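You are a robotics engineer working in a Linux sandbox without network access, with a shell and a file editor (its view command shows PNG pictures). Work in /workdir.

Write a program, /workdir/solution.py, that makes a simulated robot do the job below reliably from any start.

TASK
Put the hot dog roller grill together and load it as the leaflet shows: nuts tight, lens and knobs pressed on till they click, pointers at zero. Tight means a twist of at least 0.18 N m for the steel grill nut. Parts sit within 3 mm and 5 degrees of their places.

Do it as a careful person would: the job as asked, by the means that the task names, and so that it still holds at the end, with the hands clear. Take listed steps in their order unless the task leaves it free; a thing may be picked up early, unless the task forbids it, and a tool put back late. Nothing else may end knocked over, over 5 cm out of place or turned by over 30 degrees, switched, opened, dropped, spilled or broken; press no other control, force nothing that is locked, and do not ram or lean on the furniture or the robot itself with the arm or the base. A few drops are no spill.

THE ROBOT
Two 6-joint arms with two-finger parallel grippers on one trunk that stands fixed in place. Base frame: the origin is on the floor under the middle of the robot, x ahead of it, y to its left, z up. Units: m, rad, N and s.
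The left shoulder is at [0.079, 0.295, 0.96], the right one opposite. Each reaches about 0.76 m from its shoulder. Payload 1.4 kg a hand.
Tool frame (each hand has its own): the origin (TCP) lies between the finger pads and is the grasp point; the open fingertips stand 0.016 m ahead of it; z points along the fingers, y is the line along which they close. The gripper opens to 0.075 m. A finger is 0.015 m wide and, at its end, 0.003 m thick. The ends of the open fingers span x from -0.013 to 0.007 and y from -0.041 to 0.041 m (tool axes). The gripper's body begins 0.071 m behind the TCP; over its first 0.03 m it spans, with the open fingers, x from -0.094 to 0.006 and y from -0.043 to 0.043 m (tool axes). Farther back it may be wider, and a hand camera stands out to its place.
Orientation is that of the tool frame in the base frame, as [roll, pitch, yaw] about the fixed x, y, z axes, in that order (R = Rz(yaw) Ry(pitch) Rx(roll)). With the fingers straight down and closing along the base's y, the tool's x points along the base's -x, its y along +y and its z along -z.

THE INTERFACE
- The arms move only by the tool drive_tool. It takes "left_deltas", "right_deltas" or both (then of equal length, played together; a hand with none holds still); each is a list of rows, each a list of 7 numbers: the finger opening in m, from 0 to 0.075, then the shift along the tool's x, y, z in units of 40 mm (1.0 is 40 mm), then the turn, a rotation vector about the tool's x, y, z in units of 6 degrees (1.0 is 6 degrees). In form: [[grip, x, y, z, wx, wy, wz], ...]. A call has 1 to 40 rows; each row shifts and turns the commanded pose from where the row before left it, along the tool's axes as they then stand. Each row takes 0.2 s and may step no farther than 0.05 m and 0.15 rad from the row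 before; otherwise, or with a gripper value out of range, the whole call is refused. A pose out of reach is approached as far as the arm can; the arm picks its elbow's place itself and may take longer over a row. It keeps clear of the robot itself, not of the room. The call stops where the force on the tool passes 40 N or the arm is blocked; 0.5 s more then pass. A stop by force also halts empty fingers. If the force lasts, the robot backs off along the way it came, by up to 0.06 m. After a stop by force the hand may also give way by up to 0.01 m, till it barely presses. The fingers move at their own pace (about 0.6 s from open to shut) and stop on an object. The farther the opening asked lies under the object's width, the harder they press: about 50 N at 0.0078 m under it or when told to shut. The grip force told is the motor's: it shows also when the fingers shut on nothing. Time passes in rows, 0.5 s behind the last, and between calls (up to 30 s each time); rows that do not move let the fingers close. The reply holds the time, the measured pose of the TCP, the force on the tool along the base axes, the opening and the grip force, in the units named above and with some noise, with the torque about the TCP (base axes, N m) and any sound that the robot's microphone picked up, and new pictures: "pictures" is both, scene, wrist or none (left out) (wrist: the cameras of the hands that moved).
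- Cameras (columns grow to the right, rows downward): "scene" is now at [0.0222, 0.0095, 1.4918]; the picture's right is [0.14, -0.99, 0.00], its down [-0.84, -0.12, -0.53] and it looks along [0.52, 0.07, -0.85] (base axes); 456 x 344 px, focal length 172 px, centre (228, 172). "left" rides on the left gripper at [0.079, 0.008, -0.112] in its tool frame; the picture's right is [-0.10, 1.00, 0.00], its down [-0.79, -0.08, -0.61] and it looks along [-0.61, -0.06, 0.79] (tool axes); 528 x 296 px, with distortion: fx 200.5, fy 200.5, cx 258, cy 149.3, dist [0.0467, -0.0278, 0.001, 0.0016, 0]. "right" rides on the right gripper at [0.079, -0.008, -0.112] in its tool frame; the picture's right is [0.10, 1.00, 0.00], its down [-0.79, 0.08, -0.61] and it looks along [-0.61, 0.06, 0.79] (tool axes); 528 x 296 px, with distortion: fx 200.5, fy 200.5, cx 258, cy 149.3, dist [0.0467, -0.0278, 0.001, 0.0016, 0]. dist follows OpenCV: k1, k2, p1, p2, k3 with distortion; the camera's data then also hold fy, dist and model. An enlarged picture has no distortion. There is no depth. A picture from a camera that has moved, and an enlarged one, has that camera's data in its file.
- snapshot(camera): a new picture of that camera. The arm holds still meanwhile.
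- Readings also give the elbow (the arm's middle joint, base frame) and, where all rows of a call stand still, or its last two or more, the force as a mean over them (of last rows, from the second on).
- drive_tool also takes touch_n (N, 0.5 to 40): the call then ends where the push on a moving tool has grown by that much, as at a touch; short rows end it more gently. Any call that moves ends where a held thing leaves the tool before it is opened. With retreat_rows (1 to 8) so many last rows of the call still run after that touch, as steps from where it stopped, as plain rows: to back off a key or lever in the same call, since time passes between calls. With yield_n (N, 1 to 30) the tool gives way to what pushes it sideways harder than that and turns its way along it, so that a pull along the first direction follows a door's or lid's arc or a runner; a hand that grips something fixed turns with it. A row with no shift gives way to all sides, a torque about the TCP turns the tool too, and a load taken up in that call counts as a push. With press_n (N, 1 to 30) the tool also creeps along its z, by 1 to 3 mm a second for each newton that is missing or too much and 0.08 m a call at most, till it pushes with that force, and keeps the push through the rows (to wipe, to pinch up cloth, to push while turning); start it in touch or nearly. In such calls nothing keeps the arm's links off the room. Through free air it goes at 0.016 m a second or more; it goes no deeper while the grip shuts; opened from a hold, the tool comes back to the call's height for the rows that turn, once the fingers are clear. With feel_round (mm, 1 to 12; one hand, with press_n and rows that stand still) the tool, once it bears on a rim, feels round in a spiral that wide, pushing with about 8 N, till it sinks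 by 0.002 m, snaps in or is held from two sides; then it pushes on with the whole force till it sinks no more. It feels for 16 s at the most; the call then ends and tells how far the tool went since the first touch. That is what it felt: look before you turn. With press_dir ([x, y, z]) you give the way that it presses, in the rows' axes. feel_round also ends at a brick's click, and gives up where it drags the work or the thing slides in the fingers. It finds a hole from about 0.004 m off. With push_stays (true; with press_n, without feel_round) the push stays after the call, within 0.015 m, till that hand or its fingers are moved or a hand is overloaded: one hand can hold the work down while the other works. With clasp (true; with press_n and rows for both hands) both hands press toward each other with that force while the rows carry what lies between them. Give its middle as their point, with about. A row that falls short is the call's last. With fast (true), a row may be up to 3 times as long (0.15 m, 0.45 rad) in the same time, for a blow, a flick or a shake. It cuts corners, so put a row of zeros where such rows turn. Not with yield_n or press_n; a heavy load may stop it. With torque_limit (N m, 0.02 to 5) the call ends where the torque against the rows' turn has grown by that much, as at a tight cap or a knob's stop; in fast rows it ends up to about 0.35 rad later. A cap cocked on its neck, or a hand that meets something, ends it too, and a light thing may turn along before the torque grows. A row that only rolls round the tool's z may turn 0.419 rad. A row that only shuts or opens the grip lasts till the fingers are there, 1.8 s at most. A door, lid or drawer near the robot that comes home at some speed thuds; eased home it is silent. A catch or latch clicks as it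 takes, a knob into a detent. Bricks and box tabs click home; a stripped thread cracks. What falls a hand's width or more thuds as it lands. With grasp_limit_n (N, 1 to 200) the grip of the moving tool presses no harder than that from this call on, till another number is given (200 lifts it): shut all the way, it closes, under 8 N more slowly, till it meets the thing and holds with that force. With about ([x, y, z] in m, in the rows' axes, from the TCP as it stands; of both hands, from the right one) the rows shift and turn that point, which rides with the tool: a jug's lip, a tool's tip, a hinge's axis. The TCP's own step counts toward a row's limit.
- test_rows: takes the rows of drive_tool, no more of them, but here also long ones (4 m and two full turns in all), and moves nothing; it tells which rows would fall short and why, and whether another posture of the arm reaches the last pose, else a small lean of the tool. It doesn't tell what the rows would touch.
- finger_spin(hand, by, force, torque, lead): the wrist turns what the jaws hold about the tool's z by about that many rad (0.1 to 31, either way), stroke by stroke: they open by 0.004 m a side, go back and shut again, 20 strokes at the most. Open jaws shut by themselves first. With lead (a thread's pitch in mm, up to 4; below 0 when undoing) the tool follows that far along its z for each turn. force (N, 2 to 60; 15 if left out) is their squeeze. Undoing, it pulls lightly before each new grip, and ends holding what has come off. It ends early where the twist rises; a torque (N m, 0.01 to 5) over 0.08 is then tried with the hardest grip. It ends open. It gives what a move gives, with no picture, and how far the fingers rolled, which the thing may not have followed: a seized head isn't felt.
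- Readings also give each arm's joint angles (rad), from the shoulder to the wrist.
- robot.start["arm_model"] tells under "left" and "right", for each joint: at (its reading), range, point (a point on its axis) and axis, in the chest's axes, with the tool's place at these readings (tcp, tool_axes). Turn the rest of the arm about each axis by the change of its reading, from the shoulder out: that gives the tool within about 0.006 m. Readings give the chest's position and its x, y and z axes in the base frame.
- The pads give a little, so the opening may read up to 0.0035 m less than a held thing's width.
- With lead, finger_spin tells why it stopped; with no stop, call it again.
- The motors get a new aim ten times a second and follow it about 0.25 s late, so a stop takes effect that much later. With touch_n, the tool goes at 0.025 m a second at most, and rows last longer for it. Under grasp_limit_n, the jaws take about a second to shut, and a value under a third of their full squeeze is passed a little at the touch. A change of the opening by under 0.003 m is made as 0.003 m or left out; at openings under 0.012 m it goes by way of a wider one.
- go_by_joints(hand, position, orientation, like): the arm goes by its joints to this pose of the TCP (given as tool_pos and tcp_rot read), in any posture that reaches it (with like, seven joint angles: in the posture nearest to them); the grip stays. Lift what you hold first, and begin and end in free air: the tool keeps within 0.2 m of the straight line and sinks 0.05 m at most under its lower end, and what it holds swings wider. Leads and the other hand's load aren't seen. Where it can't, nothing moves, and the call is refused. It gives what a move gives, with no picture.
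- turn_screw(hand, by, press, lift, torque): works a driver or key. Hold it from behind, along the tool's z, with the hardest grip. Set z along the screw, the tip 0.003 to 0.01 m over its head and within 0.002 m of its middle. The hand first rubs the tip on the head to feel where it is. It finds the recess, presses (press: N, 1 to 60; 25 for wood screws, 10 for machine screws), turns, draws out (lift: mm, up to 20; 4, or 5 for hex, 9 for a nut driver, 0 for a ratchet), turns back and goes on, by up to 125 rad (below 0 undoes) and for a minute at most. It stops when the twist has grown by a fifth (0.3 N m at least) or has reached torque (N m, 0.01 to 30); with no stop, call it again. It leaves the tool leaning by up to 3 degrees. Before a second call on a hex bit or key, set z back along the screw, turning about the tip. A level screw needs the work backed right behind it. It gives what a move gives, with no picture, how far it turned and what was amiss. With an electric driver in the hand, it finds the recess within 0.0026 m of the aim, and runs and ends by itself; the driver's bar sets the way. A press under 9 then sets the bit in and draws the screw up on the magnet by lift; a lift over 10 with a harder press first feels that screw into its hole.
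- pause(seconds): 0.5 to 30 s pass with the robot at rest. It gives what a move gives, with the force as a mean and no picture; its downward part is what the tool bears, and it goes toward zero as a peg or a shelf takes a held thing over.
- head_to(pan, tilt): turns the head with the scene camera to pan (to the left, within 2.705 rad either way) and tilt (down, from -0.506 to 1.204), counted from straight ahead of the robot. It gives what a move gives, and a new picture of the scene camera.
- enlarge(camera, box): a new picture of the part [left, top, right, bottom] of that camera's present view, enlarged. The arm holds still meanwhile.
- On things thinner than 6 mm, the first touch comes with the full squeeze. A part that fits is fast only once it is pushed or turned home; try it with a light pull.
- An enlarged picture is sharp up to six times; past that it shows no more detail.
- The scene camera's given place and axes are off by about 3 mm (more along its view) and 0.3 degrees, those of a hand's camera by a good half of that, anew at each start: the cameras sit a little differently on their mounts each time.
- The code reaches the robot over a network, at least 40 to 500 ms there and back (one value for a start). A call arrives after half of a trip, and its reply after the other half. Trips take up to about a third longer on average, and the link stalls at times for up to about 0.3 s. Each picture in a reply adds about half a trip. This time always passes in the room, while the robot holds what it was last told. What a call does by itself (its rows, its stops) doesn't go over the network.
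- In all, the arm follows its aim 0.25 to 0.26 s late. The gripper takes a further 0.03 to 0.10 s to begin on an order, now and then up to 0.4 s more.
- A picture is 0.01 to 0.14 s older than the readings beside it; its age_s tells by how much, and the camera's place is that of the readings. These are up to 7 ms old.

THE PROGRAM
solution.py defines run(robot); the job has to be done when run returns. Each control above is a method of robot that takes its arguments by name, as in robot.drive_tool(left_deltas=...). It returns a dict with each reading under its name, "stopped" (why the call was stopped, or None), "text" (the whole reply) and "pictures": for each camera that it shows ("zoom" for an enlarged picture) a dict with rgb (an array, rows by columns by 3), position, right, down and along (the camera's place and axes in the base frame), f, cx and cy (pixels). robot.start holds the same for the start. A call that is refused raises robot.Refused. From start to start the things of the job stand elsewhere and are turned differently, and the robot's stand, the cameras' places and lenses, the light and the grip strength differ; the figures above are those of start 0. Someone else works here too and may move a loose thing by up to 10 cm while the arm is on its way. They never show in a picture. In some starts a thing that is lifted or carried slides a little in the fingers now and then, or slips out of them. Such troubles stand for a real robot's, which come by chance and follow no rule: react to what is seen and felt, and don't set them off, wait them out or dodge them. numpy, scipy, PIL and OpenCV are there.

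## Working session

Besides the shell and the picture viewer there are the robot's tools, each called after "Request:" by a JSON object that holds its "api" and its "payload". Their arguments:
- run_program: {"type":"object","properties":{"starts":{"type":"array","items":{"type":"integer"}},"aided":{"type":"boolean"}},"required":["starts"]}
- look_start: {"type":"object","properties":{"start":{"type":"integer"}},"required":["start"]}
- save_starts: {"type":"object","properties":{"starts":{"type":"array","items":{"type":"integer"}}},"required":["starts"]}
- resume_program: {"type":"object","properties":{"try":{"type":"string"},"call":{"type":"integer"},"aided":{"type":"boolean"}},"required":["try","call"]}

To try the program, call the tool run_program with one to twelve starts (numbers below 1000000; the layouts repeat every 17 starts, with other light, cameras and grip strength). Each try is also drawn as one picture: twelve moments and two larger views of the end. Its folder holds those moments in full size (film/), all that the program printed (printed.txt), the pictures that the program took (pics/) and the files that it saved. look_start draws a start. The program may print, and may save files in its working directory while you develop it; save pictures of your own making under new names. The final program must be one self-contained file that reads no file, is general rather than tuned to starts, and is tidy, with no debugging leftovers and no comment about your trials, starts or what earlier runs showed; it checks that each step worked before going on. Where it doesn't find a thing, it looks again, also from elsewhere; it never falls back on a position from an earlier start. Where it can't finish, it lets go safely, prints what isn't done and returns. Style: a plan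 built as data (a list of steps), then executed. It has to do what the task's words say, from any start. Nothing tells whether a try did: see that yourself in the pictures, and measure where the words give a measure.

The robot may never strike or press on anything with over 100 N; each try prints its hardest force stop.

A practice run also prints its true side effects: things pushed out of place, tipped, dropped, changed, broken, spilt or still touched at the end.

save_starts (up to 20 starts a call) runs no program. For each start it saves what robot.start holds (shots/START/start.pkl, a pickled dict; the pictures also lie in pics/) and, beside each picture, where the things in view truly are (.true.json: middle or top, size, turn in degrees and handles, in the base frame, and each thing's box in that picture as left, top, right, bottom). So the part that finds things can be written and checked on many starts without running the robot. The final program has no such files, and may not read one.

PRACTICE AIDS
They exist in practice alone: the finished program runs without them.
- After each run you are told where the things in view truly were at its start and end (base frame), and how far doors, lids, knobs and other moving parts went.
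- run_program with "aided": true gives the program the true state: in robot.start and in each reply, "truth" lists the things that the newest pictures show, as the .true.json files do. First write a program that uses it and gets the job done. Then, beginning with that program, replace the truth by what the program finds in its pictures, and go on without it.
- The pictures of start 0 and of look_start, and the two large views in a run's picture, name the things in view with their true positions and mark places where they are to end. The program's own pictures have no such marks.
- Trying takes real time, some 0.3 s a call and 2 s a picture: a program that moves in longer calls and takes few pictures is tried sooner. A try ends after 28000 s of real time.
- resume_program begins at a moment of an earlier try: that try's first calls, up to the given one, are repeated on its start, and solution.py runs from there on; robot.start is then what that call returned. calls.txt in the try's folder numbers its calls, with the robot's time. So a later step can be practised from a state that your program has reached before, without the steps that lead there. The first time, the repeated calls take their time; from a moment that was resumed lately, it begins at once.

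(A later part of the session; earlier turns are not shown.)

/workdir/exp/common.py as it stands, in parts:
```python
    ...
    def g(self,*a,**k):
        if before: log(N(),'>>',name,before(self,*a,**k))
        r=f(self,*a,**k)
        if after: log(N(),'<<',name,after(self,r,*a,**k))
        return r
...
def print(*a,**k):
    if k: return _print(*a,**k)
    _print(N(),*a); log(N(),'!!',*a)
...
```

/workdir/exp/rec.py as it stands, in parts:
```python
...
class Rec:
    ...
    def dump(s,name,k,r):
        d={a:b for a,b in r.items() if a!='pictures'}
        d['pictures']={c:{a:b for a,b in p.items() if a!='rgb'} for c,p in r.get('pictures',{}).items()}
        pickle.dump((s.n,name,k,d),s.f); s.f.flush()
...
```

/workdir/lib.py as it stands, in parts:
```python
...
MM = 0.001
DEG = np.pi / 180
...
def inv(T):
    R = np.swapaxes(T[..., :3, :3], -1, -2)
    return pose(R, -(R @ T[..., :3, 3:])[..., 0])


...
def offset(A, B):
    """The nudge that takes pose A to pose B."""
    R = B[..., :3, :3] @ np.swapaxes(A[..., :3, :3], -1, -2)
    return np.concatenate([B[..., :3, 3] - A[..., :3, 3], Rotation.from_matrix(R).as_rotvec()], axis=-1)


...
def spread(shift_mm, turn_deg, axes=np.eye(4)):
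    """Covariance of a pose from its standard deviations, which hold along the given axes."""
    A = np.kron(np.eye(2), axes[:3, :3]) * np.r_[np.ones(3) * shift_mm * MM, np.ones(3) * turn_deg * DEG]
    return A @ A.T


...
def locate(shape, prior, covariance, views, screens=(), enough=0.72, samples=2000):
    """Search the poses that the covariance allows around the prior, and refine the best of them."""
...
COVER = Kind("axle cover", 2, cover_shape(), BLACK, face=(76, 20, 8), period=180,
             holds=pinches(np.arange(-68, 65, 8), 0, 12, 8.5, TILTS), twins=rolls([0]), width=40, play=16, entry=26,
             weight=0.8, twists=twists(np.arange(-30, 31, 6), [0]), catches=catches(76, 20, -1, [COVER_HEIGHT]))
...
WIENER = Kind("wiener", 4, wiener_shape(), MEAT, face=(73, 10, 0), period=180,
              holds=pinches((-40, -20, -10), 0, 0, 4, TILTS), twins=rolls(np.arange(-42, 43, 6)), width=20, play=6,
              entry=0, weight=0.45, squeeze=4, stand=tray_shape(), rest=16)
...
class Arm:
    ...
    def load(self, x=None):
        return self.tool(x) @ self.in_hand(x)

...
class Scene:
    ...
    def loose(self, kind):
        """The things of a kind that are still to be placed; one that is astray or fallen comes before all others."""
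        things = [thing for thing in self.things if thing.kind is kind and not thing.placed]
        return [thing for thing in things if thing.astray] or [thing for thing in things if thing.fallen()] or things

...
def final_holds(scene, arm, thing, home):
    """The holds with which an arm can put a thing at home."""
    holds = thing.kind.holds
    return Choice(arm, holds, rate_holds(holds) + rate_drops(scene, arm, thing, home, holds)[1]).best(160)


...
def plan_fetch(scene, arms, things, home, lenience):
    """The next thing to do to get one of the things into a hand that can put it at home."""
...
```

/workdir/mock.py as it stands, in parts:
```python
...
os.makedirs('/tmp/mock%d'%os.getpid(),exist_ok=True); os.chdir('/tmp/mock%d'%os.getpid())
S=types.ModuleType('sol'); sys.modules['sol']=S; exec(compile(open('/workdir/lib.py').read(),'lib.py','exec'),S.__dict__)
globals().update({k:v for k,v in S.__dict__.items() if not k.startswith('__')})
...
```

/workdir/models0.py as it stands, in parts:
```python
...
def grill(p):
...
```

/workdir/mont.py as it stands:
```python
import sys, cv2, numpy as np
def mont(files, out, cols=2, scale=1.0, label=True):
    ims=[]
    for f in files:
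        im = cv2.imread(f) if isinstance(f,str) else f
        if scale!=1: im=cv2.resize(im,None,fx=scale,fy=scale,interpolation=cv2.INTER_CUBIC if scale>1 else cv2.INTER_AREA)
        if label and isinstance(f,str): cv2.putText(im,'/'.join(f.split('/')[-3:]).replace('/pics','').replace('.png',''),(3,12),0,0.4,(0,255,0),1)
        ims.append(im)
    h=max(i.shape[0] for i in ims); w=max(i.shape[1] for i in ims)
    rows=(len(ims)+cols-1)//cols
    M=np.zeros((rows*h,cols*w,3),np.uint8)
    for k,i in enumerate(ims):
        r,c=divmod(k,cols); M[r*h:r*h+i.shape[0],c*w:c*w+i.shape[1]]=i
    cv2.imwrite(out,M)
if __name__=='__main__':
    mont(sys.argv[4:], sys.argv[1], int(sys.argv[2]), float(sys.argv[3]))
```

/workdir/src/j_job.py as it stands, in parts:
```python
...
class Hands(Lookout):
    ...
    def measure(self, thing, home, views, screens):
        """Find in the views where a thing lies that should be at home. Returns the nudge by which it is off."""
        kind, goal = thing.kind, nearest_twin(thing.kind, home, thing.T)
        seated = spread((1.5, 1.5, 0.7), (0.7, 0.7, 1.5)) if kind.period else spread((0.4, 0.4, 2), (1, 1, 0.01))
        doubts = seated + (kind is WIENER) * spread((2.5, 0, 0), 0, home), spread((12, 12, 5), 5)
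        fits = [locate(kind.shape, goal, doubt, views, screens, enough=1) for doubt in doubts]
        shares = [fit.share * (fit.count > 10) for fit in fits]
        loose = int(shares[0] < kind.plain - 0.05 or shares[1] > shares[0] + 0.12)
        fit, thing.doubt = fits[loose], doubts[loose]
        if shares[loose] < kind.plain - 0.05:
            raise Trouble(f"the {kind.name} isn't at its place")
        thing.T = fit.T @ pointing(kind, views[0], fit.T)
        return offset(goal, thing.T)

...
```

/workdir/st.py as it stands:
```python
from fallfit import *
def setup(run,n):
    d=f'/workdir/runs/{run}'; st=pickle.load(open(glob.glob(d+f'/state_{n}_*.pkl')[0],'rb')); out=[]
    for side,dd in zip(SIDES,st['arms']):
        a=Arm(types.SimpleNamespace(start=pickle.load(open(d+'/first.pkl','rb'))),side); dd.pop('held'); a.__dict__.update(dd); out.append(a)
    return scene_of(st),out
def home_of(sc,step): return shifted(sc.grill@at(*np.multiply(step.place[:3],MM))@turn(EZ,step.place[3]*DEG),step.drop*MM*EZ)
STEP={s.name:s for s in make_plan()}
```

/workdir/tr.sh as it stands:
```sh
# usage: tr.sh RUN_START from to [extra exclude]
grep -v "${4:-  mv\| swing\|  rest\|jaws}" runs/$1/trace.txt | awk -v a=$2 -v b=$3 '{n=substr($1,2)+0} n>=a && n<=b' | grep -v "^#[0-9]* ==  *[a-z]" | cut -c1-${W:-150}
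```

```bash
cd /workdir; cat > t1.py <<'E'
from st import *
sc,arms=setup('031_start57',282); home=home_of(sc,STEP['right axle cover']); th=sc.loose(COVER)[0]
_l=S.least
def least(ps):
    ps=list(ps)
    if ps and isinstance(ps[0],Pull) and len(ps)>2:
        for p in sorted(ps,key=lambda p:p.cost)[:5]: print('  ',f'{p.cost:.1f}',p.way*1e3,p.push,rel(sc.grill,p.end)[[0,1,5]],round(np.arccos(-p.start[2,2])/DEG),(inv(th.T)@p.start)[:3,3]*1e3)
    return _l(ps)
S.least=least
print([len(final_holds(sc,a,th,home).holds) for a in arms])
for sc.daring in (0,1.5,3):
    print(sc.daring); p=plan_fetch(sc,arms,[th],home,0)
E
python3 t1.py; grep "pull\|relay" runs/019_start23/trace.txt runs/020_start25/trace.txt | cut -c1-200; sed -n '/^def leaflet_shape/,/^def /p' lib.py
```

```text
[2, 74]
0
   49.5 [27.73  3.84  0.04] 0 [227.58 301.4   71.1 ] 60 [38.95 43.25 16.61]
   50.0 [27.78 -3.47  0.04] 0 [228.13 296.24  71.71] 60 [41.49 43.58 16.62]
   50.1 [27.73  3.84  0.04] 0 [225.   302.07  71.51] 60 [53.86 43.16 16.61]
   50.1 [27.73  3.84  0.04] 0 [231.08 300.88  71.87] 60 [24.04 43.34 16.61]
   50.2 [27.78 -3.47  0.04] 0 [225.37 296.86  71.81] 60 [56.4  43.49 16.62]
1.5
   31.9 [-93.75 -34.79   0.  ] 4 [173.03 281.3  138.81] 65 [51.08 12.22 24.3 ]
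   48.1 [-68.52 -14.33   0.  ] 4 [178.22 274.91  49.64] 60 [-50.92  11.07  25.3 ]
   49.5 [27.73  3.84  0.04] 0 [227.58 301.4   71.1 ] 60 [38.95 43.25 16.61]
   49.5 [-47.5   15.61   0.  ] 4 [195.93 307.1   53.93] 60 [-50.92  11.07  25.3 ]
   50.0 [-49.92   2.78   0.  ] 4 [192.57 294.85  55.08] 60 [-50.92  11.07  25.3 ]
3
   31.9 [-93.75 -34.79   0.  ] 4 [173.03 281.3  138.81] 65 [51.08 12.22 24.3 ]
   48.1 [-68.52 -14.33   0.  ] 4 [178.22 274.91  49.64] 60 [-50.92  11.07  25.3 ]
   49.5 [27.73  3.84  0.04] 0 [227.58 301.4   71.1 ] 60 [38.95 43.25 16.61]
   49.5 [-47.5   15.61   0.  ] 4 [195.93 307.1   53.93] 60 [-50.92  11.07  25.3 ]
   50.0 [-49.92   2.78   0.  ] 4 [192.57 294.85  55.08] 60 [-50.92  11.07  25.3 ]
runs/019_start23/trace.txt:#196 >> pull axle cover left cost 0.3 tilt 35 push 0 [108.9 324.6 0.4] yaw 87.9 way [-58 2 -0] to [89.7 328.6 0.4] yaw 60.0
runs/019_start23/trace.txt:#210 << pull [89.7 328.6 0.4] yaw 60.0
runs/019_start23/trace.txt:#233 >> pull axle cover left cost 46.8 tilt 60 push 4 [217.1 300.5 0.6] yaw 82.7 way [-48 15 0] to [195.3 306.7 0.6] yaw 53.8
runs/019_start23/trace.txt:#247 << pull [195.3 306.7 0.6] yaw 53.8
runs/019_start23/trace.txt:#247 >> pull axle cover left cost 13.8 tilt 45 push 4 [200.6 304.9 0.5] yaw 68.9 way [-95 30 0] to [139.1 303.5 0.6] yaw 18.8
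runs/019_start23/trace.txt:#262 << pull [139.1 303.5 0.6] yaw 18.8
runs/019_start23/trace.txt:#262 >> pull axle cover left cost 13.8 tilt 45 push 4 [200.2 304.8 0.5] yaw 68.5 way [-95 30 0] to [138.5 303.3 0.6] yaw 18.6
runs/019_start23/trace.txt:#276 << pull [138.5 303.3 0.6] yaw 18.6
runs/019_start23/trace.txt:#276 >> pull axle cover left cost 13.7 tilt 45 push 4 [198.8 304.6 0.5] yaw 68.1 way [-95 30 0] to [136.8 303.0 0.6] yaw 18.3
runs/019_start23/trace.txt:#290 << pull [136.8 303.0 0.6] yaw 18.3
runs/019_start23/trace.txt:#290 >> pull axle cover left cost 13.6 tilt 45 push 4 [198.0 304.4 0.5] yaw 67.9 way [-95 30 0] to [135.8 302.8 0.6] yaw 18.2
runs/019_start23/trace.txt:#304 << pull [135.8 302.8 0.6] yaw 18.2
runs/019_start23/trace.txt:#304 >> pull axle cover left cost 13.6 tilt 45 push 4 [197.3 304.3 0.5] yaw 67.4 way [-95 30 0] to [134.8 302.5 0.6] yaw 17.9
runs/019_start23/trace.txt:#318 << pull [134.8 302.5 0.6] yaw 17.9
runs/019_start23/trace.txt:#318 >> pull axle cover left cost 6.8 tilt 55 push 0 [196.8 304.2 0.5] yaw 67.3 way [-62 48 -0] to [179.6 332.5 0.5] yaw 30.1
runs/019_start23/trace.txt:#332 << pull [179.6 332.5 0.5] yaw 30.1
runs/020_start25/trace.txt:#195 >> pull axle cover left cost 1.2 tilt 35 push 0 [128.8 304.7 0.2] yaw 81.5 way [-43 5 -0] to [115.8 310.4 0.2] yaw 62.0
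runs/020_start25/trace.txt:#207 << pull [115.8 310.4 0.2] yaw 62.0
runs/020_start25/trace.txt:#235 >> pull axle cover left cost 14.0 tilt 50 push 4 [203.7 257.1 0.4] yaw 93.1 way [-98 21 0] to [144.7 295.9 0.4] yaw 137.8
runs/020_start25/trace.txt:#247 << pull [144.7 295.9 0.4] yaw 137.8
def leaflet_shape():
    """The leaflet on its plinth, and the wall behind it."""
    s = Shape().line((0, -210, 76), (0, 210, 76), (153, 210, 335), (153, -210, 335), (0, -210, 76))
    s.prism([(0, -210, 76), (153, -210, 335), (190, -210, 335), (190, -210, 76)], (0, 420, 0), False)
    return s.box((0, 190), (-189, 189), (0, 76), False).box((190, 240), (-900, 900), (0, 600), False)


def neighbours_shape():
```

```bash
cd /workdir; export OMP_NUM_THREADS=1 OPENBLAS_NUM_THREADS=1; mkdir -p /tmp/mk; cp lib.py /tmp/mk/lib.py; sed 's#/workdir/lib.py#/tmp/mk/lib.py#' mock.py > /tmp/mk/mock.py; (for s in 0 1 2 3 4 5 6 7 8 9 10 11 12 13 14 15 16; do DX=-15 python3 /tmp/mk/mock.py $s; done > /tmp/mk/dx15.txt 2>&1 &) ; cat > t2.py <<'E'
from chk import *
import os
out=[]
for f in sorted(glob.glob('runs/*/chk_*.pkl')):
    try: c=load(f)
    except Exception as e: print(f,'ERR',e); continue
    kind=c.kind; goal=c.prior
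    seated = spread((1.5, 1.5, 0.7), (0.7, 0.7, 1.5)) if kind.period else spread((0.4, 0.4, 2), (1, 1, 0.01))
    doubts = seated + (kind is WIENER) * spread((2.5, 0, 0), 0, goal), spread((12, 12, 5), 5)
    fits=[locate(kind.shape,goal,d,c.views,c.screens,enough=1) for d in doubts]
    G=c.grill[:3,:3]
    out.append((f,kind.name,len(c.views),[(x.share,x.count,offset(goal,x.T),x.T) for x in fits],G))
pickle.dump(out,open('/tmp/chkfits.pkl','wb'))
E
timeout 570 python3 t2.py; cat /tmp/mk/dx15.txt
```

```text
0 |pan RELAY r7 r7 !!drip pan: the drip pan doesn't go into its place **FAIL it went wrong too often (110,-397,150)** |rol l5 l5 l5 l4 l4 |cov l9 PULL l10 |nut l3 r3 |len l4 |kno l3 r3 |gua r4 |wie l11D r8 r6 r4 t 789 cpu 25
1 |pan RELAY r7 r6 !!drip pan: the drip pan doesn't go into its place **FAIL it went wrong too often (140,-358,15)** |rol l5 l5 l4 l4 l4 |cov l7 PULL l13 |nut l2 r3 |len l3 |kno l3 r3 |gua r4 |wie l10 r7 r5 r4 t 785 cpu 24
2 |pan PULL l10 !!drip pan: the drip pan doesn't go into its place **FAIL it went wrong too often (79,-301,21)** |rol l2 l3 l3 !!roller 4: no hand gets hold of the roller **FAIL it went wrong too often (-61,397,180)** !!roller 5: no hand gets hold of the roller **FAIL it went wrong too often (-60,347,180)** |cov l3 l9 |nut l1 l2 |len l3 |kno l3 l3 |gua RELAYair r5 l4 |wie l2 l3 l5 l10 t 679 cpu 31
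3 |pan RELAY r7 r6 !!drip pan: the drip pan doesn't go into its place **FAIL it went wrong too often (124,-304,0)** |rol l6 l5 l5 l5 l4 |cov l9 RELAYair l15 r3 |nut l3 r3 |len r3 |kno l3 r3 |gua r4 |wie r9D r7 r5 r4 t 782 cpu 22
4 |pan r9 !!drip pan: the drip pan doesn't go into its place **FAIL it went wrong too often (105,-300,98)** |rol l6 l5 l5 l5 l4 |cov PULL PULL l11 PULL !!right axle cover: no hand gets hold of the axle cover **FAIL it went wrong too often (66,225,101)** |nut l3 r2 |len r3 |kno l3 r3 |gua r4 |wie r9D r7 r5 r4 t 769 cpu 73
5 |pan r5 !!drip pan: the drip pan doesn't go into its place **FAIL it went wrong too often (165,-332,123)** |rol r2 r3 r3 r3 r3 |cov r4 r7 |nut r2 r2 |len r3 |kno r3 r3 |gua r5 |wie r2 r2 r2 r3 t 656 cpu 19
6 |pan r7 !!drip pan: the drip pan doesn't go into its place **FAIL it went wrong too often (152,-323,22)** |rol l5 l5 l5 l4 l4 |cov PULL l10 PULL PULLtop PULL l10 |nut l3 r3 |len l4 |kno l3 r3 |gua r4 |wie l11D r8 r6 r4 t 837 cpu 56
7 |pan r6 !!drip pan: the drip pan doesn't go into its place **FAIL it went wrong too often (108,-302,15)** |rol l5 l5 l5 l4 l4 |cov l9 PULL l10 |nut l3 r3 |len l4 |kno l3 r3 |gua r4 |wie l10D r8 r6 r4 t 797 cpu 20
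8 |pan r8 !!drip pan: the drip pan doesn't go into its place **FAIL it went wrong too often (197,-371,11)** |rol l5 l5 l4 l4 l3 |cov PULL l7 PULLtop l7 |nut l2 r3 |len l4 |kno l3 r3 |gua r4 |wie l10 r7 r5 r4 t 792 cpu 41
```

```bash
cd /workdir; cat > t1.py <<'E'
from st import *
import os
for d in sorted(glob.glob('runs/0[12-3]*_start*')):
    fs=sorted(glob.glob(d+'/state_*.pkl'),key=lambda f:int(f.split('state_')[1].split('_')[0]))
    if len(fs)<8: continue
    st=pickle.load(open(fs[-1],'rb')); s=int(d.split('start')[1])
    tr=json.load(open(f'shots/{s%17}/pics/000_scene.true.json'))['things']; g=[t for t in tr if t['name']=='roller grill'][0]
    print(d[5:],s%17,'grill err',((st['grill'][:2,3]-g['centre'][:2])*1e3).round(),*[f"{a['x'][12]*1e3:.0f} {a['x'][14]*1e3:.0f} q {(a['x'][1:4]/DEG).round(1)} |" for a in st['arms']])
E
python3 t1.py; cat > t2.py <<'E'
from chk import *
out=pickle.load(open('/tmp/chkfits.pkl','rb')); print(len(out))
for f,name,nv,fits,G in out:
    (s0,n0,o0,_),(s1,n1,o1,_)=fits; k=K[name]; s0*=n0>10; s1*=n1>10
    if s0<k.plain-0.05 or s1>s0+0.08:
        print(f[5:-4],name[:6],nv,f'seat {s0:.2f} n{n0}',(G.T@o0[:3]*1e3).round(1),f'| wide {s1:.2f} n{n1}',(G.T@o1[:3]*1e3).round(1),(G.T@o1[3:]/DEG).round(0))
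E
python3 t2.py; tail -8 /tmp/mk/dx15.txt | cut -c1-400 | sed 's/!!drip pan: the drip pan doesn.t go into its place ..FAIL it went wrong too often//'
```

```text
015_start9 9 grill err [ 1. -3.] -15 4 q [ 0.7 -0.1 -3.3] | 4 1 q [0.1 0.6 0.7] |
017_start6 6 grill err [2. 0.] -11 2 q [ 0.6 -0.4 -2.1] | -5 3 q [-0.3  0.3 -1.8] |
019_start17 0 grill err [-6. -2.] 1 1 q [0.7 0.1 1.6] | 4 2 q [ 1.2 -0.   3.2] |
019_start19 2 grill err [ 1. -1.] -19 1 q [ 0.7 -0.1 -4.3] | 5 2 q [ 0.5 -0.2  2.2] |
019_start23 6 grill err [-8.  1.] -20 4 q [ 1.2 -0.4 -2.3] | -16 3 q [-0.4  0.6 -1.8] |
019_start24 7 grill err [-3.  2.] -2 2 q [0.6 0.1 0. ] | 5 -0 q [-0.   0.3  1.7] |
020_start20 3 grill err [-2.  1.] 15 -3 q [ 0.7 -0.7  5.6] | -1 3 q [0.9 0.  0.4] |
020_start22 5 grill err [3. 0.] 3 3 q [0.4 0.6 0.7] | 16 -1 q [0.9 0.  3.3] |
020_start25 8 grill err [ 2. -6.] -3 2 q [ 0.4  0.1 -1.3] | 1 2 q [ 0.3 -0.1  0.4] |
020_start29 12 grill err [ 2. -2.] 6 -1 q [ 1.1 -0.4  1.8] | 2 2 q [-0.2  0.6 -0.1] |
021_start34 0 grill err [-3.  3.] 4 5 q [0.9 0.4 1. ] | 10 -0 q [0.9 0.  3.4] |
021_start36 2 grill err [-6. -3.] -25 3 q [ 0.3  0.6 -4.4] | 0 0 q [0. 0. 0.] |
021_start37 3 grill err [9. 2.] 20 -6 q [ 1.2 -0.1  4.8] | 13 1 q [0.2 0.2 0.8] |
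021_start38 4 grill err [1. 1.] 3 2 q [0.5 0.1 0.5] | 3 -0 q [-0.1  0.   1.5] |
024_start49 15 grill err [ 3. -5.] 0 0 q [0. 0. 0.] | 20 -3 q [0.1 0.1 4. ] |
024_start52 1 grill err [-3.  1.] -7 3 q [ 0.3  0.3 -0.7] | 2 2 q [ 0.8 -0.4  1.5] |
024_start53 2 grill err [ 2. -2.] -19 2 q [ 0.6 -0.2 -4.3] | 3 1 q [ 0.4 -0.   2.1] |
024_start54 3 grill err [-1. -2.] 17 -4 q [ 0.4 -0.3  5.6] | 0 4 q [0.3 0.3 0.4] |
031_start56 5 grill err [ 1. -1.] 0 0 q [0. 0. 0.] | 14 0 q [0.7 0.2 3. ] |
031_start57 6 grill err [-3. -2.] -15 2 q [ 0.6 -0.4 -2.1] | -10 1 q [-0.1  0.4 -1.7] |
031_start59 8 grill err [-2.  9.] -9 2 q [ 0.4  0.2 -1.3] | -0 2 q [ 0.2 -0.2  0.5] |
031_start69 1 grill err [1. 5.] -3 4 q [ 0.3  0.5 -0.9] | 5 2 q [ 0.6 -0.1  1.3] |
435
019_start17/chk_0744 splash 2 seat 0.53 n369 [ 1.  -0.2  0.6] | wide 0.64 n348 [-0.4  0.3  2.8] [1. 0. 1.]
019_start19/chk_0134 roller 2 seat 0.49 n118 [ 0.1  0.4 -0.1] | wide 0.62 n106 [ 2.3 -1.1 -4.1] [-4.  0. -1.]
019_start19/chk_0167 roller 2 seat 0.50 n147 [-0.5  0.7 -0.4] | wide 0.80 n80 [11.1  1.5 -5.2] [1. 0. 0.]
019_start19/chk_0217 roller 2 seat 0.55 n135 [-0.6  0.9  0.1] | wide 0.64 n74 [ 9.5  0.9 -2.7] [-2. -0. -1.]
019_start19/chk_0315 roller 2 seat 0.48 n136 [-0.2  0.6  0.1] | wide 0.63 n64 [12.1  0.4 -3.6] [-2. -0.  0.]
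019_start19/chk_0598 nut 2 seat 0.23 n149 [0.1 0.  1.7] | wide 0.58 n149 [ 1.2 -2.6  1.1] [0. 0. 0.]
019_start24/chk_0333 axle c 2 seat 0.72 n132 [ 0.1 -0.4 -0. ] | wide 0.82 n118 [ 2.2 -0.7 -0.9] [-0. -0. -0.]
019_start24/chk_0450 nut 2 seat 0.61 n126 [-0.2 -0.  -0.1] | wide 0.71 n128 [-1.7 -0.3  0.7] [-0.  0. -0.]
020_start22/chk_0442 nut 2 seat 0.50 n159 [-0.3  0.1  0.4] | wide 0.60 n159 [-1.6  2.   3.5] [ 2. -0. -0.]
020_start22/chk_0823 wiener 2 seat 0.52 n170 [-1.5  1.6  1.7] | wide 0.74 n165 [2.6 1.3 5. ] [ 1.  0. -0.]
020_start25/chk_0056 drip p 2 seat 0.78 n135 [ 0.1  2.1 -1.3] | wide 0.92 n135 [-0.2  2.6 -4.2] [ 0. -1. -0.]
020_start25/chk_0303 nut 2 seat 0.50 n132 [-0.2  0.  -1.2] | wide 0.61 n136 [-3.   0.9  0.6] [ 1.  1. -0.]
020_start25/chk_0737 wiener 2 seat 0.72 n133 [-0.2 -3.7  0.7] | wide 0.81 n131 [-0.7 -5.2  2.7] [-1.  0. -0.]
020_start29/chk_0193 roller 2 seat 0.64 n194 [-0.3 -0.1 -0.1] | wide 0.73 n101 [13.4  1.5 -8.3] [2. 0. 1.]
020_start29/chk_0250 axle c 2 seat 0.29 n149 [-0.5 -2.  -0.1] | wide 0.33 n165 [ 1.5 -7.  -1.8] [ 2. 12.  1.]
020_start29/chk_0536 lens 2 seat 0.79 n86 [-0.3 -0.4  0.2] | wide 0.88 n85 [-0.1 -0.5  0.5] [-2. -4.  0.]
021_start36/chk_0152 drip p 1 seat 0.81 n125 [-0.5 -0.5  0.2] | wide 0.92 n104 [-7.2  2.  -6. ] [ 0. -0.  0.]
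021_start36/chk_0203 roller 2 seat 0.57 n207 [-0.1 -0.   0.7] | wide 0.68 n92 [10.2  2.4 -2.2] [-1.  0. -1.]
021_start36/chk_0600 roller 2 seat 0.32 n185 [4.9 0.4 0. ] | wide 0.58 n178 [ 5.5 -5.6  2.7] [-11.  -0.   1.]
021_start36/chk_0631 roller 2 seat 0.32 n182 [ 4.1 -1.   0.2] | wide 0.46 n160 [ 4.3 -4.   1.8] [-6. -0. -0.]
021_start36/chk_0663 roller 2 seat 0.41 n164 [ 4.2 -2.6  0.4] | wide 0.49 n142 [ 4.1 -3.6  1.5] [-4.  0.  1.]
021_start36/chk_0696 roller 2 seat 0.28 n206 [ 5.5 -1.8  0.3] | wide 0.48 n208 [ 5.8 -4.8  3.1] [-10.   0.  -0.]
021_start36/chk_0743 roller 2 seat 0.39 n197 [5.4 0.4 0. ] | wide 0.55 n218 [ 3.8 -6.5 -0.6] [-10.  -0.   1.]
021_start38/chk_0557 knob 2 seat 0.67 n137 [-0.4 -0.1 -0.5] | wide 0.77 n139 [-1.8  0.3  0.4] [ 0.  0. -0.]
024_start49/chk_0053 drip p 1 seat 0.66 n114 [1.3 1.  0.2] | wide 0.85 n86 [-4.1  1.4  3.4] [  1. -10.   0.]
024_start49/chk_0069 drip p 1 seat 0.64 n116 [1.3 0.4 0.2] | wide 0.84 n88 [ 3.1 -1.6 -2.7] [ 0. -1.  0.]
024_start49/chk_0458 nut 2 seat 0.54 n127 [-0.5  0.1 -1.1] | wide 0.62 n127 [-2.3 -0.4  1. ] [-0.  1.  0.]
024_start52/chk_0400 nut 2 seat 0.54 n133 [-0.2  0.2 -2.4] | wide 0.63 n134 [-2.6  0.9 -0.8] [1. 1. 0.]
024_start53/chk_0099 drip p 1 seat 0.78 n155 [-0.1  2.   0.3] | wide 0.87 n146 [-9.4  2.3  1.2] [-1.  5. -1.]
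024_start53/chk_0140 drip p 1 seat 0.72 n148 [-1.7 -0.8 -0.4] | wide 0.85 n127 [-2.4 -3.9  0.5] [1. 1. 1.]
024_start53/chk_0171 drip p 1 seat 0.71 n148 [ 0.2 -0.8  0. ] | wide 0.82 n176 [-10.7  -3.5  -0. ] [-0.  7. -0.]
024_start53/chk_0206 drip p 1 seat 0.85 n134 [-3.2  2.5 -0.3] | wide 0.93 n153 [-9.2  3.7  5. ] [-0.  1. -0.]
024_start53/chk_0248 drip p 1 seat 0.72 n148 [-2.3 -0.7 -0.4] | wide 0.82 n129 [-13.   -3.6  -0.5] [ 1. -2.  1.]
024_start53/chk_0281 drip p 1 seat 0.72 n148 [-1.6 -0.6 -0.4] | wide 0.83 n130 [-14.2  -3.4   1.4] [ 1. -2.  0.]
024_start53/chk_0311 drip p 1 seat 0.78 n149 [-2.5  0.5 -0.7] | wide 0.86 n176 [-5.3  2.3  4.5] [-0.  1. -0.]
024_start53/chk_0434 roller 2 seat 0.48 n223 [ 0.5 -0.8  0.5] | wide 0.69 n125 [11.1 -2.  -4.3] [-1. -0. -1.]
031_start56/chk_0089 roller 2 seat 0.50 n189 [ 0.8 -0.   0.1] | wide 0.72 n177 [ 1.6 -1.9 -6.1] [-4.  0. -1.]
031_start56/chk_0121 roller 2 seat 0.53 n184 [ 0.8 -0.3 -0. ] | wide 0.70 n172 [ 1.8 -3.  -6.4] [-4. -0. -1.]
031_start56/chk_0153 roller 2 seat 0.50 n187 [ 0.9 -0.2  0. ] | wide 0.71 n176 [ 1.9 -2.5 -6.3] [-4.  0. -1.]
031_start56/chk_0182 roller 2 seat 0.50 n171 [ 0.8 -0.3  0.1] | wide 0.69 n160 [ 3.  -3.7 -8.1] [-5. -0. -1.]
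031_start56/chk_0215 roller 2 seat 0.50 n182 [0.8 0.  0. ] | wide 0.70 n179 [ 1.8 -2.2 -6.8] [-4.  0. -1.]
031_start56/chk_0242 roller 2 seat 0.49 n194 [ 0.7 -0.7 -0.1] | wide 0.72 n174 [ 1.7 -2.9 -6.5] [-4.  0. -1.]
031_start56/chk_0270 roller 2 seat 0.51 n193 [ 0.4 -0.4 -0. ] | wide 0.72 n175 [ 1.2 -2.9 -5.8] [-4.  0. -1.]
031_start56/chk_0303 roller 2 seat 0.52 n180 [0.1 1.  0. ] | wide 0.70 n178 [ 1.  -1.1 -5.9] [-4.  0. -0.]
031_start56/chk_0357 roller 2 seat 0.37 n153 [-0.  -0.1 -0.1] | wide 0.67 n104 [ 8.9  0.7 -5.4] [ 4. -0.  2.]
031_start56/chk_0760 lens 2 seat 0.80 n44 [-0.2  0.3 -0.6] | wide 0.90 n77 [-0.3  0.4  0.5] [-0. -4. -0.]
031_start57/chk_0688 lens 2 seat 0.75 n65 [ 0.1 -0.1 -0. ] | wide 0.89 n64 [ 1.5 -0.8 -1.8] [-0. -0. -0.]
1 |pan RELAY r7 r6  (140,-358,15)** |rol l5 l5 l4 l4 l4 |cov l7 PULL l13 |nut l2 r3 |len l3 |kno l3 r3 |gua r4 |wie l10 r7 r5 r4 t 785 cpu 24
2 |pan PULL l10  (79,-301,21)** |rol l2 l3 l3 !!roller 4: no hand gets hold of the roller **FAIL it went wrong too often (-61,397,180)** !!roller 5: no hand gets hold of the roller **FAIL it went wrong too often (-60,347,180)** |cov l3 l9 |nut l1 l2 |len l3 |kno l3 l3 |gua RELAYair r5 l4 |wie l2 l3 l5 l10 t 679 cpu 31
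3 |pan RELAY r7 r6  (124,-304,0)** |rol l6 l5 l5 l5 l4 |cov l9 RELAYair l15 r3 |nut l3 r3 |len r3 |kno l3 r3 |gua r4 |wie r9D r7 r5 r4 t 782 cpu 22
4 |pan r9  (105,-300,98)** |rol l6 l5 l5 l5 l4 |cov PULL PULL l11 PULL !!right axle cover: no hand gets hold of the axle cover **FAIL it went wrong too often (66,225,101)** |nut l3 r2 |len r3 |kno l3 r3 |gua r4 |wie r9D r7 r5 r4 t 769 cpu 73
5 |pan r5  (165,-332,123)** |rol r2 r3 r3 r3 r3 |cov r4 r7 |nut r2 r2 |len r3 |kno r3 r3 |gua r5 |wie r2 r2 r2 r3 t 656 cpu 19
6 |pan r7  (152,-323,22)** |rol l5 l5 l5 l4 l4 |cov PULL l10 PULL PULLtop PULL l10 |nut l3 r3 |len l4 |kno l3 r3 |gua r4 |wie l11D r8 r6 r4 t 837 cpu 56
7 |pan r6  (108,-302,15)** |rol l5 l5 l5 l4 l4 |cov l9 PULL l10 |nut l3 r3 |len l4 |kno l3 r3 |gua r4 |wie l10D r8 r6 r4 t 797 cpu 20
8 |pan r8  (197,-371,11)** |rol l5 l5 l4 l4 l3 |cov PULL l7 PULLtop l7 |nut l2 r3 |len l4 |kno l3 r3 |gua r4 |wie l10 r7 r5 r4 t 792 cpu 41
```

```bash
cd /workdir; cat > t1.py <<'E'
import sys; sys.path.insert(0,'/tmp'); from ed import sub
sub('j_job.py','''        loose = int(shares[0] < kind.plain - 0.05 or shares[1] > shares[0] + 0.12)
''','''        better = shares[1] > shares[0] + 0.12 and shares[1] * fits[1].count > shares[0] * fits[0].count
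        loose = int(shares[0] < kind.plain - 0.05 or better and fits[1].T[2, 3] > goal[2, 3] - 1.5 * MM)
''')
E
python3 t1.py; sh mklib.sh; sleep 200; tail -8 /tmp/mk/dx15.txt | cut -c1-400 | sed 's/!!drip pan: the drip pan doesn.t go into its place ..FAIL it went wrong too often//'; W=200 sh tr.sh 031_start59 0 2000 | grep -B12 -A8 "doesn't show" | cut -c1-190 | head -60; grep -h -A4 ">> feel_middle" runs/031*/trace.txt | cut -c1-150
```

```text
7 |pan r6  (108,-302,15)** |rol l5 l5 l5 l4 l4 |cov l9 PULL l10 |nut l3 r3 |len l4 |kno l3 r3 |gua r4 |wie l10D r8 r6 r4 t 797 cpu 20
8 |pan r8  (197,-371,11)** |rol l5 l5 l4 l4 l3 |cov PULL l7 PULLtop l7 |nut l2 r3 |len l4 |kno l3 r3 |gua r4 |wie l10 r7 r5 r4 t 792 cpu 41
9 |pan RELAY r4 r6  (103,-320,0)** |rol l5 l5 l5 l4 l4 |cov PULL l5 PULL l10 |nut l3 r3 |len l4 |kno l3 r3 |gua r4 |wie r11D r8 r6 r4 t 815 cpu 40
10 |pan r8  (164,-386,57)** |rol l5 l5 l5 l4 l4 |cov l5 l10 |nut l3 r3 |len l4 |kno l3 r3 |gua r4 |wie r11D r8 r6 r4 t 735 cpu 15
11 |pan r6  (119,-308,14)** |rol l5 l5 l5 l4 l4 |cov PULL PULL l6 !!right axle cover: no hand gets hold of the axle cover **FAIL it went wrong too often (66,213,109)** |nut l3 r3 |len l4 |kno l3 r3 |gua r4 |wie l10D r8 r6 r4 t 759 cpu 68
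12 |pan RELAYair r4 l6  (108,-330,16)** |rol l4 l5 l4 l4 l3 |cov l4 PULLtop l6 |nut l2 l3 |len l3 |kno l3 l3 |gua r9 |wie l10 l6 l6 l7 t 764 cpu 27
13 |pan RELAY r5 r7  (154,-360,165)** |rol l5 l5 l4 l4 l4 |cov l9 PULLtop l9 |nut l2 r3 |len l4 |kno l3 r3 |gua r4 |wie l12 r7 r5 r4 t 785 cpu 28
14 |pan RELAY r4 r6  (117,-302,0)** |rol l5 l5 l5 l4 l4 |cov PULL l9 PULL l11 |nut l3 r3 |len r4 |kno l3 r3 |gua r4 |wie l11D r8 r6 r4 t 832 cpu 38
#832 OVER share 0.71 n 249 off [0.6 -0.1 -0.3 0.0 -0.0 -0.0]
#832 << check wiener share 0.91 n 48 off [-0.8 -0.7 -0.0 -0.0 -0.0 0.0] sd [2.70 0.70 3.10 3.75 5.00 3.25] [40.7 -0.7 90.7] yaw 90.0
#832 == STEP wiener 3 t 1409 cpu 124
#832 >> pick wiener right cost 4.3 hold [-19 0 13] tilt 35 lean 0 [-55.6 -352.6 15.9] yaw -0.2
#832 >> take_hold wiener right
#834 SEE r wiener ok share 0.85 n 113 off [0.8 -2.4 -0.3 -0.1 0.1 0.0] sd [1.43 0.09 0.43 0.39 0.29 0.09] tool [0.0 0.5 0.2 0.1 -0.0 0.0] 0.0s
#839 SEE r wiener ok share 0.72 n 86 off [1.5 0.2 1.1 0.0 -0.1 -0.1] sd [0.38 0.10 0.22 1.50 0.16 0.10] tool [0.0 0.0 0.0 0.0 -0.0 0.0] 0.4s
#842 SEE r wiener ok share 0.72 n 56 off [0.0 0.7 -0.1 0.2 -0.1 0.1] sd [0.11 0.59 0.44 0.39 1.50 0.11] tool [0.0 -0.0 0.0 -0.0 0.0 -0.0] 0.3s
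#842 SEE r grill ok share 0.44 n 25 off [0.9 0.2 0.7 0.1 -0.1 -0.0] sd [0.59 0.95 0.60 0.16 0.17 0.18] tool [-0.6 -0.1 -0.7 -0.1 0.1 0.0] 0.3s
#845 SEE r wiener FAIL share 0.51 n 58 off [-0.1 0.2 0.0 0.1 0.0 0.0] sd [0.12 0.83 0.52 0.38 1.50 0.11] tool [0.0 0.0 0.0 0.0 0.0 0.0] 0.3s
#845 SEE r wiener FAIL share 0.52 n 60 off [-0.3 0.3 1.3 1.4 0.4 0.3] sd [0.14 0.87 0.58 0.49 1.46 0.14] tool [0.0 0.0 0.0 0.0 0.0 0.0] 0.1s
#845 SEE r wiener FAIL share 0.51 n 59 off [0.7 -6.2 -2.4 -6.5 -1.6 -1.4] sd [0.37 0.91 1.66 1.78 1.03 0.38] tool [0.0 0.0 0.0 0.0 0.0 0.0] 0.1s
#845 !! wiener 3: the wiener doesn't show in the fingers as it should
#845 >> recover ((), {'keep': Kind(name='wiener', count=4, shape=<<run_path>.Shape object at 0x7f9daa6fa5f0>, colour=((0.85, 2.0), (0.45, 0.82), (0.15, 0.8)), face=(73, 10, 0), period=180, h
        [ 0.  ,  1.  ,  0.  ,  0.  ],
        [ 0.5 ,  0.  , -0.87,  0.01],
        [ 0.  ,  0.  ,  0.  ,  1.  ]],

       [[-0.94,  0.  , -0.34, -0.04],
        [ 0.  ,  1.  ,  0.  ,  0.  ],
        [ 0.34,  0.  , -0.94,  0.01],
--
        [ 0.  , -0.74,  0.67,  0.  ],
        [ 0.  ,  0.67,  0.74,  0.  ],
        [ 0.  ,  0.  ,  0.  ,  1.  ]]]), width=20, play=6, entry=0, weight=0.45, proud=0, shallower=0, squeeze=4, plain=0.52, slack=0, leeway=2.8, stand=<<run_path>.Shape object at 0x7f9daa6
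        [0., 1., 0., 0.],
        [0., 0., 1., 0.],
        [0., 0., 0., 1.]]]), catches=(), falls=(), waist=0)})
#850 OVER share 0.73 n 230 off [0.7 -0.0 -0.3 0.1 -0.0 -0.0]
#853 SEE r wiener ok share 0.76 n 58 off [0.1 -0.9 0.9 0.1 0.0 0.1] sd [0.20 0.62 0.42 0.34 2.00 0.21] tool [-0.0 -0.0 0.0 -0.0 -0.0 -0.0] 0.3s
#853 SEE r grill ok share 0.44 n 24 off [-0.2 -0.3 -0.4 -0.0 0.0 -0.0] sd [0.62 0.89 0.60 0.15 0.18 0.18] tool [0.1 0.2 0.3 0.0 -0.0 0.0] 0.3s
#856 SEE r wiener FAIL share 0.39 n 57 off [-0.2 -0.1 0.4 -0.4 -0.0 -0.1] sd [0.17 1.04 0.67 0.53 2.00 0.18] tool [0.0 0.0 0.0 0.0 0.0 0.0] 0.3s
#856 SEE r wiener FAIL share 0.42 n 57 off [-0.3 -1.5 1.7 -0.3 -0.0 -0.1] sd [0.17 0.91 0.58 0.51 2.00 0.19] tool [0.0 0.0 0.0 0.0 0.0 0.0] 0.1s
#856 SEE r wiener FAIL share 0.42 n 57 off [-0.3 -1.9 1.8 -0.4 -0.1 -0.1] sd [0.16 0.90 0.58 0.51 2.00 0.18] tool [0.0 0.0 0.0 0.0 0.0 0.0] 0.1s
#856 !! wiener 3: the wiener doesn't show in the fingers as it should
#856 >> recover ((), {'keep': None})
#861 OVER share 0.73 n 229 off [0.7 -0.0 -0.3 0.1 -0.0 -0.0]
#861 >> lay_aside 
#863 SEE r wiener ok share 0.66 n 89 off [0.2 0.4 -0.8 -0.0 0.2 -0.1] sd [0.39 0.12 0.22 2.00 0.16 0.12] tool [0.0 0.0 -0.0 -0.0 0.0 -0.0] 0.3s
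#869 << lower True [-54.5 -354.5 16.8] yaw -0.2
#872 >> pick wiener right cost 4.3 hold [-19 0 13] tilt 35 lean 0 [-54.5 -354.5 15.8] yaw -0.1
#872 >> take_hold wiener right
#874 SEE r wiener ok share 0.86 n 118 off [-0.0 -5.0 0.3 -0.1 0.0 0.5] sd [0.37 0.07 0.35 0.39 0.20 0.08] tool [-0.3 0.8 -0.6 0.1 0.1 0.0] 0.3s
#53 >> feel_middle 
#54   mv r way [0 -11 1] miss [-0.4 -5.7 0.4 -0.1 -0.3 -0.2] lead [-1 0 0] F [-0.4 4.9 0.3] M [-0.13 0.10 -0.10] w 2.2 push [0.0 -1.5 0.0]
#55   mv r way [-0 16 0] miss [0.3 5.0 -1.7 1.2 -0.1 0.4] lead [-1 0 0] F [0.0 -3.6 -0.6] M [0.01 0.07 0.01] w 2.2 push [-0.0 1.5 -0.0]
#56   mv r way [0 -6 -2] miss [-1.0 0.6 -1.0 0.7 -0.4 -0.2] lead [-1 0 0] F [0.8 0.4 -1.1] M [0.00 0.10 -0.01] w 2.2
#57   mv r way [-1 1 -1] miss [-0.3 0.5 -0.3 0.2 0.1 0.1] lead [-2 0 -1] F [0.3 -0.1 -0.5] M [0.14 0.13 0.01] w 2.2
--
#78 >> feel_middle 
#79   mv r way [0 -11 1] miss [-1.7 -7.8 0.5 -1.1 0.2 -0.6] lead [1 -1 -2] F [1.9 4.9 -2.2] M [-0.06 0.13 -0.13] w 2.2 push [0.0 -1.5 0.0]
#80   mv r way [-2 14 1] miss [-0.8 3.5 -0.7 -0.5 -0.5 0.2] lead [1 -1 -2] F [-1.4 -3.4 -0.3] M [0.01 0.09 -0.05] w 2.2 push [-0.0 1.5 -0.0]
#81   mv r way [-1 -5 -1] miss [-0.9 -2.7 0.4 -0.3 -0.3 -0.1] lead [1 -1 -2] F [1.9 1.0 0.0] M [-0.06 0.12 0.00] w 2.2
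#82   mv r way [-1 -3 0] miss [-1.1 -0.8 0.5 -0.4 -0.1 -0.3] lead [1 -3 -1] F [1.6 1.3 -1.5] M [-0.06 0.10 -0.03] w 2.2
--
#55 >> feel_middle 
#56   mv r way [0 -11 1] miss [0.1 -7.6 -0.0 -0.9 0.3 -0.9] lead [1 -1 -1] F [0.2 4.1 -2.3] M [-0.04 0.12 0.01] w 2.4 push [0.0 -1.5 0.0]
#57   mv r way [-1 14 -0] miss [-0.7 3.5 -2.0 -0.1 -0.0 0.0] lead [1 -1 -1] F [1.3 -1.8 -1.7] M [-0.09 0.12 0.05] w 2.4 push [-0.0 1.5 -0.0]
#58   mv r way [-0 -5 -2] miss [-0.3 -3.3 -0.2 -0.3 0.1 -0.2] lead [1 -1 -1] F [0.1 2.1 0.1] M [-0.10 0.12 -0.03] w 2.4
#59   mv r way [-0 -3 -0] miss [-0.7 -0.6 0.4 -0.5 0.2 -0.0] lead [0 -3 -2] F [-1.7 0.1 -0.3] M [-0.07 0.09 -0.02] w 2.4
--
#57 >> feel_middle 
#58   mv r way [-0 -11 1] miss [-0.8 -7.5 0.3 -0.8 0.6 -0.6] lead [-1 -1 -2] F [1.1 4.1 -1.0] M [-0.06 0.06 -0.03] w 2.4 push [-0.0 -1.5 0.0]
#59   mv r way [-1 14 0] miss [-0.0 3.8 -0.6 -0.3 -0.1 -0.2] lead [-1 -1 -2] F [-0.8 -2.1 -0.6] M [-0.03 0.12 0.04] w 2.4 push [0.0 1.5 -0.0]
#60   mv r way [-0 -5 -1] miss [-1.0 -3.6 -0.6 -0.4 0.5 -0.5] lead [-1 -1 -2] F [2.5 1.2 0.6] M [-0.10 0.13 -0.03] w 2.4
#61   mv r way [-1 -4 -1] miss [-0.1 -1.5 0.4 -0.2 0.3 -0.2] lead [-1 -4 -3] F [-0.8 0.1 -1.0] M [-0.03 0.08 0.00] w 2.4
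```

```bash
cd /workdir; ls runs/031_start57/film | head -40; python3 mont.py v/a.png 3 0.8 runs/031_start59/o_0842_wiener.jpg runs/031_start59/o_0845_wiener.jpg runs/031_start59/o_0856_wiener.jpg; W=200 sh tr.sh 031_start57 70 92 "xxx" | cut -c1-170
```

```text
00_0s.png
01_48s.png
02_98s.png
03_138s.png
04_200s.png
05_283s.png
06_484s.png
07_678s.png
08_843s.png
09_991s.png
10_1221s.png
11_1415s.png
#70   mv r way [-0 -0 -7] miss [-0.1 -0.0 -1.0 -0.3 -0.0 -0.3] lead [1 -1 -2] F [-0.7 -0.3 -1.9] M [-0.05 0.12 -0.02] w 2.2 push [-0.0 -0.0 -0.0]
#71   mv r way [-0 -0 -7] miss [-0.1 -0.1 -2.1 -0.4 0.1 -0.4] lead [1 -1 -2] F [0.5 0.7 -0.6] M [-0.05 0.12 0.01] w 2.2 push [-0.0 -0.0 -0.0]
#72   mv r way [-0 -0 -7] miss [-0.4 0.1 -1.8 -0.3 0.1 -0.3] lead [1 -1 -2] F [0.5 0.4 -1.1] M [-0.10 0.09 0.00] w 2.2 push [-0.0 -0.0 -0.0]
#73   mv r way [-0 0 -7] miss [-0.0 -0.1 -1.9 -0.3 -0.0 -0.3] lead [1 -1 -2] F [0.3 0.3 -0.5] M [-0.13 0.11 -0.04] w 2.2 push [-0.0 -0.0 -0.0]
#74   mv r way [-0 -0 -7] miss [0.8 0.4 -1.6 -0.3 0.1 -0.4] lead [1 -1 -2] F [1.3 0.5 -1.7] M [-0.06 0.09 0.01] w 2.2 push [-0.0 -0.0 -0.0]
#75   mv r way [1 0 -7] miss [0.3 0.1 -3.5 -0.4 0.2 -0.3] lead [1 -1 -2] F [-1.2 -0.3 -1.5] M [-0.06 0.12 0.00] w 2.2 push [-0.0 -0.0 -0.0]
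#76   mv r way [0 0 -4] miss [1.0 0.2 -2.8 -0.4 0.1 -0.4] lead [1 -1 -2] F [0.7 0.7 -0.8] M [-0.05 0.09 0.01] w 2.2 push [-0.0 -0.0 -0.0]
#77   mv r way [1 0 -3] miss [0.6 0.5 -1.1 -0.2 -0.1 -0.2] lead [1 -1 -2] F [0.2 0.2 0.8] M [-0.08 0.10 -0.01] w 2.2 push [-0.0 -0.0 -1.2]
#78   mv r way [1 0 -1] miss [0.9 0.6 -0.8 -0.2 -0.1 -0.2] lead [1 -1 -2] F [-0.7 -1.0 1.8] M [-0.07 0.08 -0.02] w 2.2 push [-0.0 -0.0 -2.4]
#78 << lower True [25.4 -0.3 45.8] yaw -89.8
#78 >> feel_middle 
#79   mv r way [0 -11 1] miss [-1.7 -7.8 0.5 -1.1 0.2 -0.6] lead [1 -1 -2] F [1.9 4.9 -2.2] M [-0.06 0.13 -0.13] w 2.2 push [0.0 -1.5 0.0]
#80   mv r way [-2 14 1] miss [-0.8 3.5 -0.7 -0.5 -0.5 0.2] lead [1 -1 -2] F [-1.4 -3.4 -0.3] M [0.01 0.09 -0.05] w 2.2 push [-0.0 1.5 -0.0]
#81   mv r way [-1 -5 -1] miss [-0.9 -2.7 0.4 -0.3 -0.3 -0.1] lead [1 -1 -2] F [1.9 1.0 0.0] M [-0.06 0.12 0.00] w 2.2
#82   mv r way [-1 -3 0] miss [-1.1 -0.8 0.5 -0.4 -0.1 -0.3] lead [1 -3 -1] F [1.6 1.3 -1.5] M [-0.06 0.10 -0.03] w 2.2
#83   mv r way [-1 -1 1] miss [-1.1 -0.9 0.3 -0.5 0.0 -0.3] lead [-0 -3 -1] F [1.1 0.2 -1.1] M [-0.07 0.07 0.00] w 2.2
#84   mv r way [-1 -1 0] miss [-0.3 0.8 0.3 -0.1 0.2 0.0] lead [-1 -4 -1] F [1.2 1.1 -1.4] M [-0.03 0.12 -0.02] w 2.2
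#85   mv r way [-0 1 0] miss [0.7 1.4 0.6 0.2 0.1 -0.1] lead [-1 -3 -1] F [-2.5 -1.8 -2.0] M [-0.05 0.11 -0.02] w 2.2
#85 << feel_middle True [24.6 0.6 46.2] yaw -89.6
#87  jaws r 22.0 -> 22.1 f 0 moved [1.1 0.3 0.9 0.0 -0.2 0.0] F [-0.9 -0.6 -0.6]
#88   mv r way [-0 -0 35] miss [0.9 0.8 5.2 0.2 -0.3 -0.0] lead [0 0 0] F [-0.3 0.1 -0.5] M [0.01 -0.06 -0.02] w 22.1
#89 SEE r grill ok share 0.72 n 578 off [-0.5 0.4 0.7 -0.0 0.0 0.1] sd [0.09 0.10 0.09 0.05 0.04 0.03] tool [0.4 -0.3 -0.7 0.0 -0.0 -0.1] 0.8s
#90 OVER share 0.70 n 625 off [0.4 0.1 -0.1 0.0 -0.2 0.0]
#90 << check drip pan share 0.87 n 136 off [-0.0 2.2 -1.7 -1.0 0.1 0.0] sd [0.14 0.21 0.21 0.18 0.19 0.15] [26.5 2.2 43.3] yaw -90.0
#90 == STEP roller 1 t 121 cpu 27
#91  swing r q [-57 -17 115 80 90 -0] miss [-1.1 0.6 -0.1 0.1 0.4 -0.3] t 129
#92  swing l q [30 32 62 61 90 -0] miss [1.4 -1.7 -1.3 0.3 -0.1 -0.1] t 134
```

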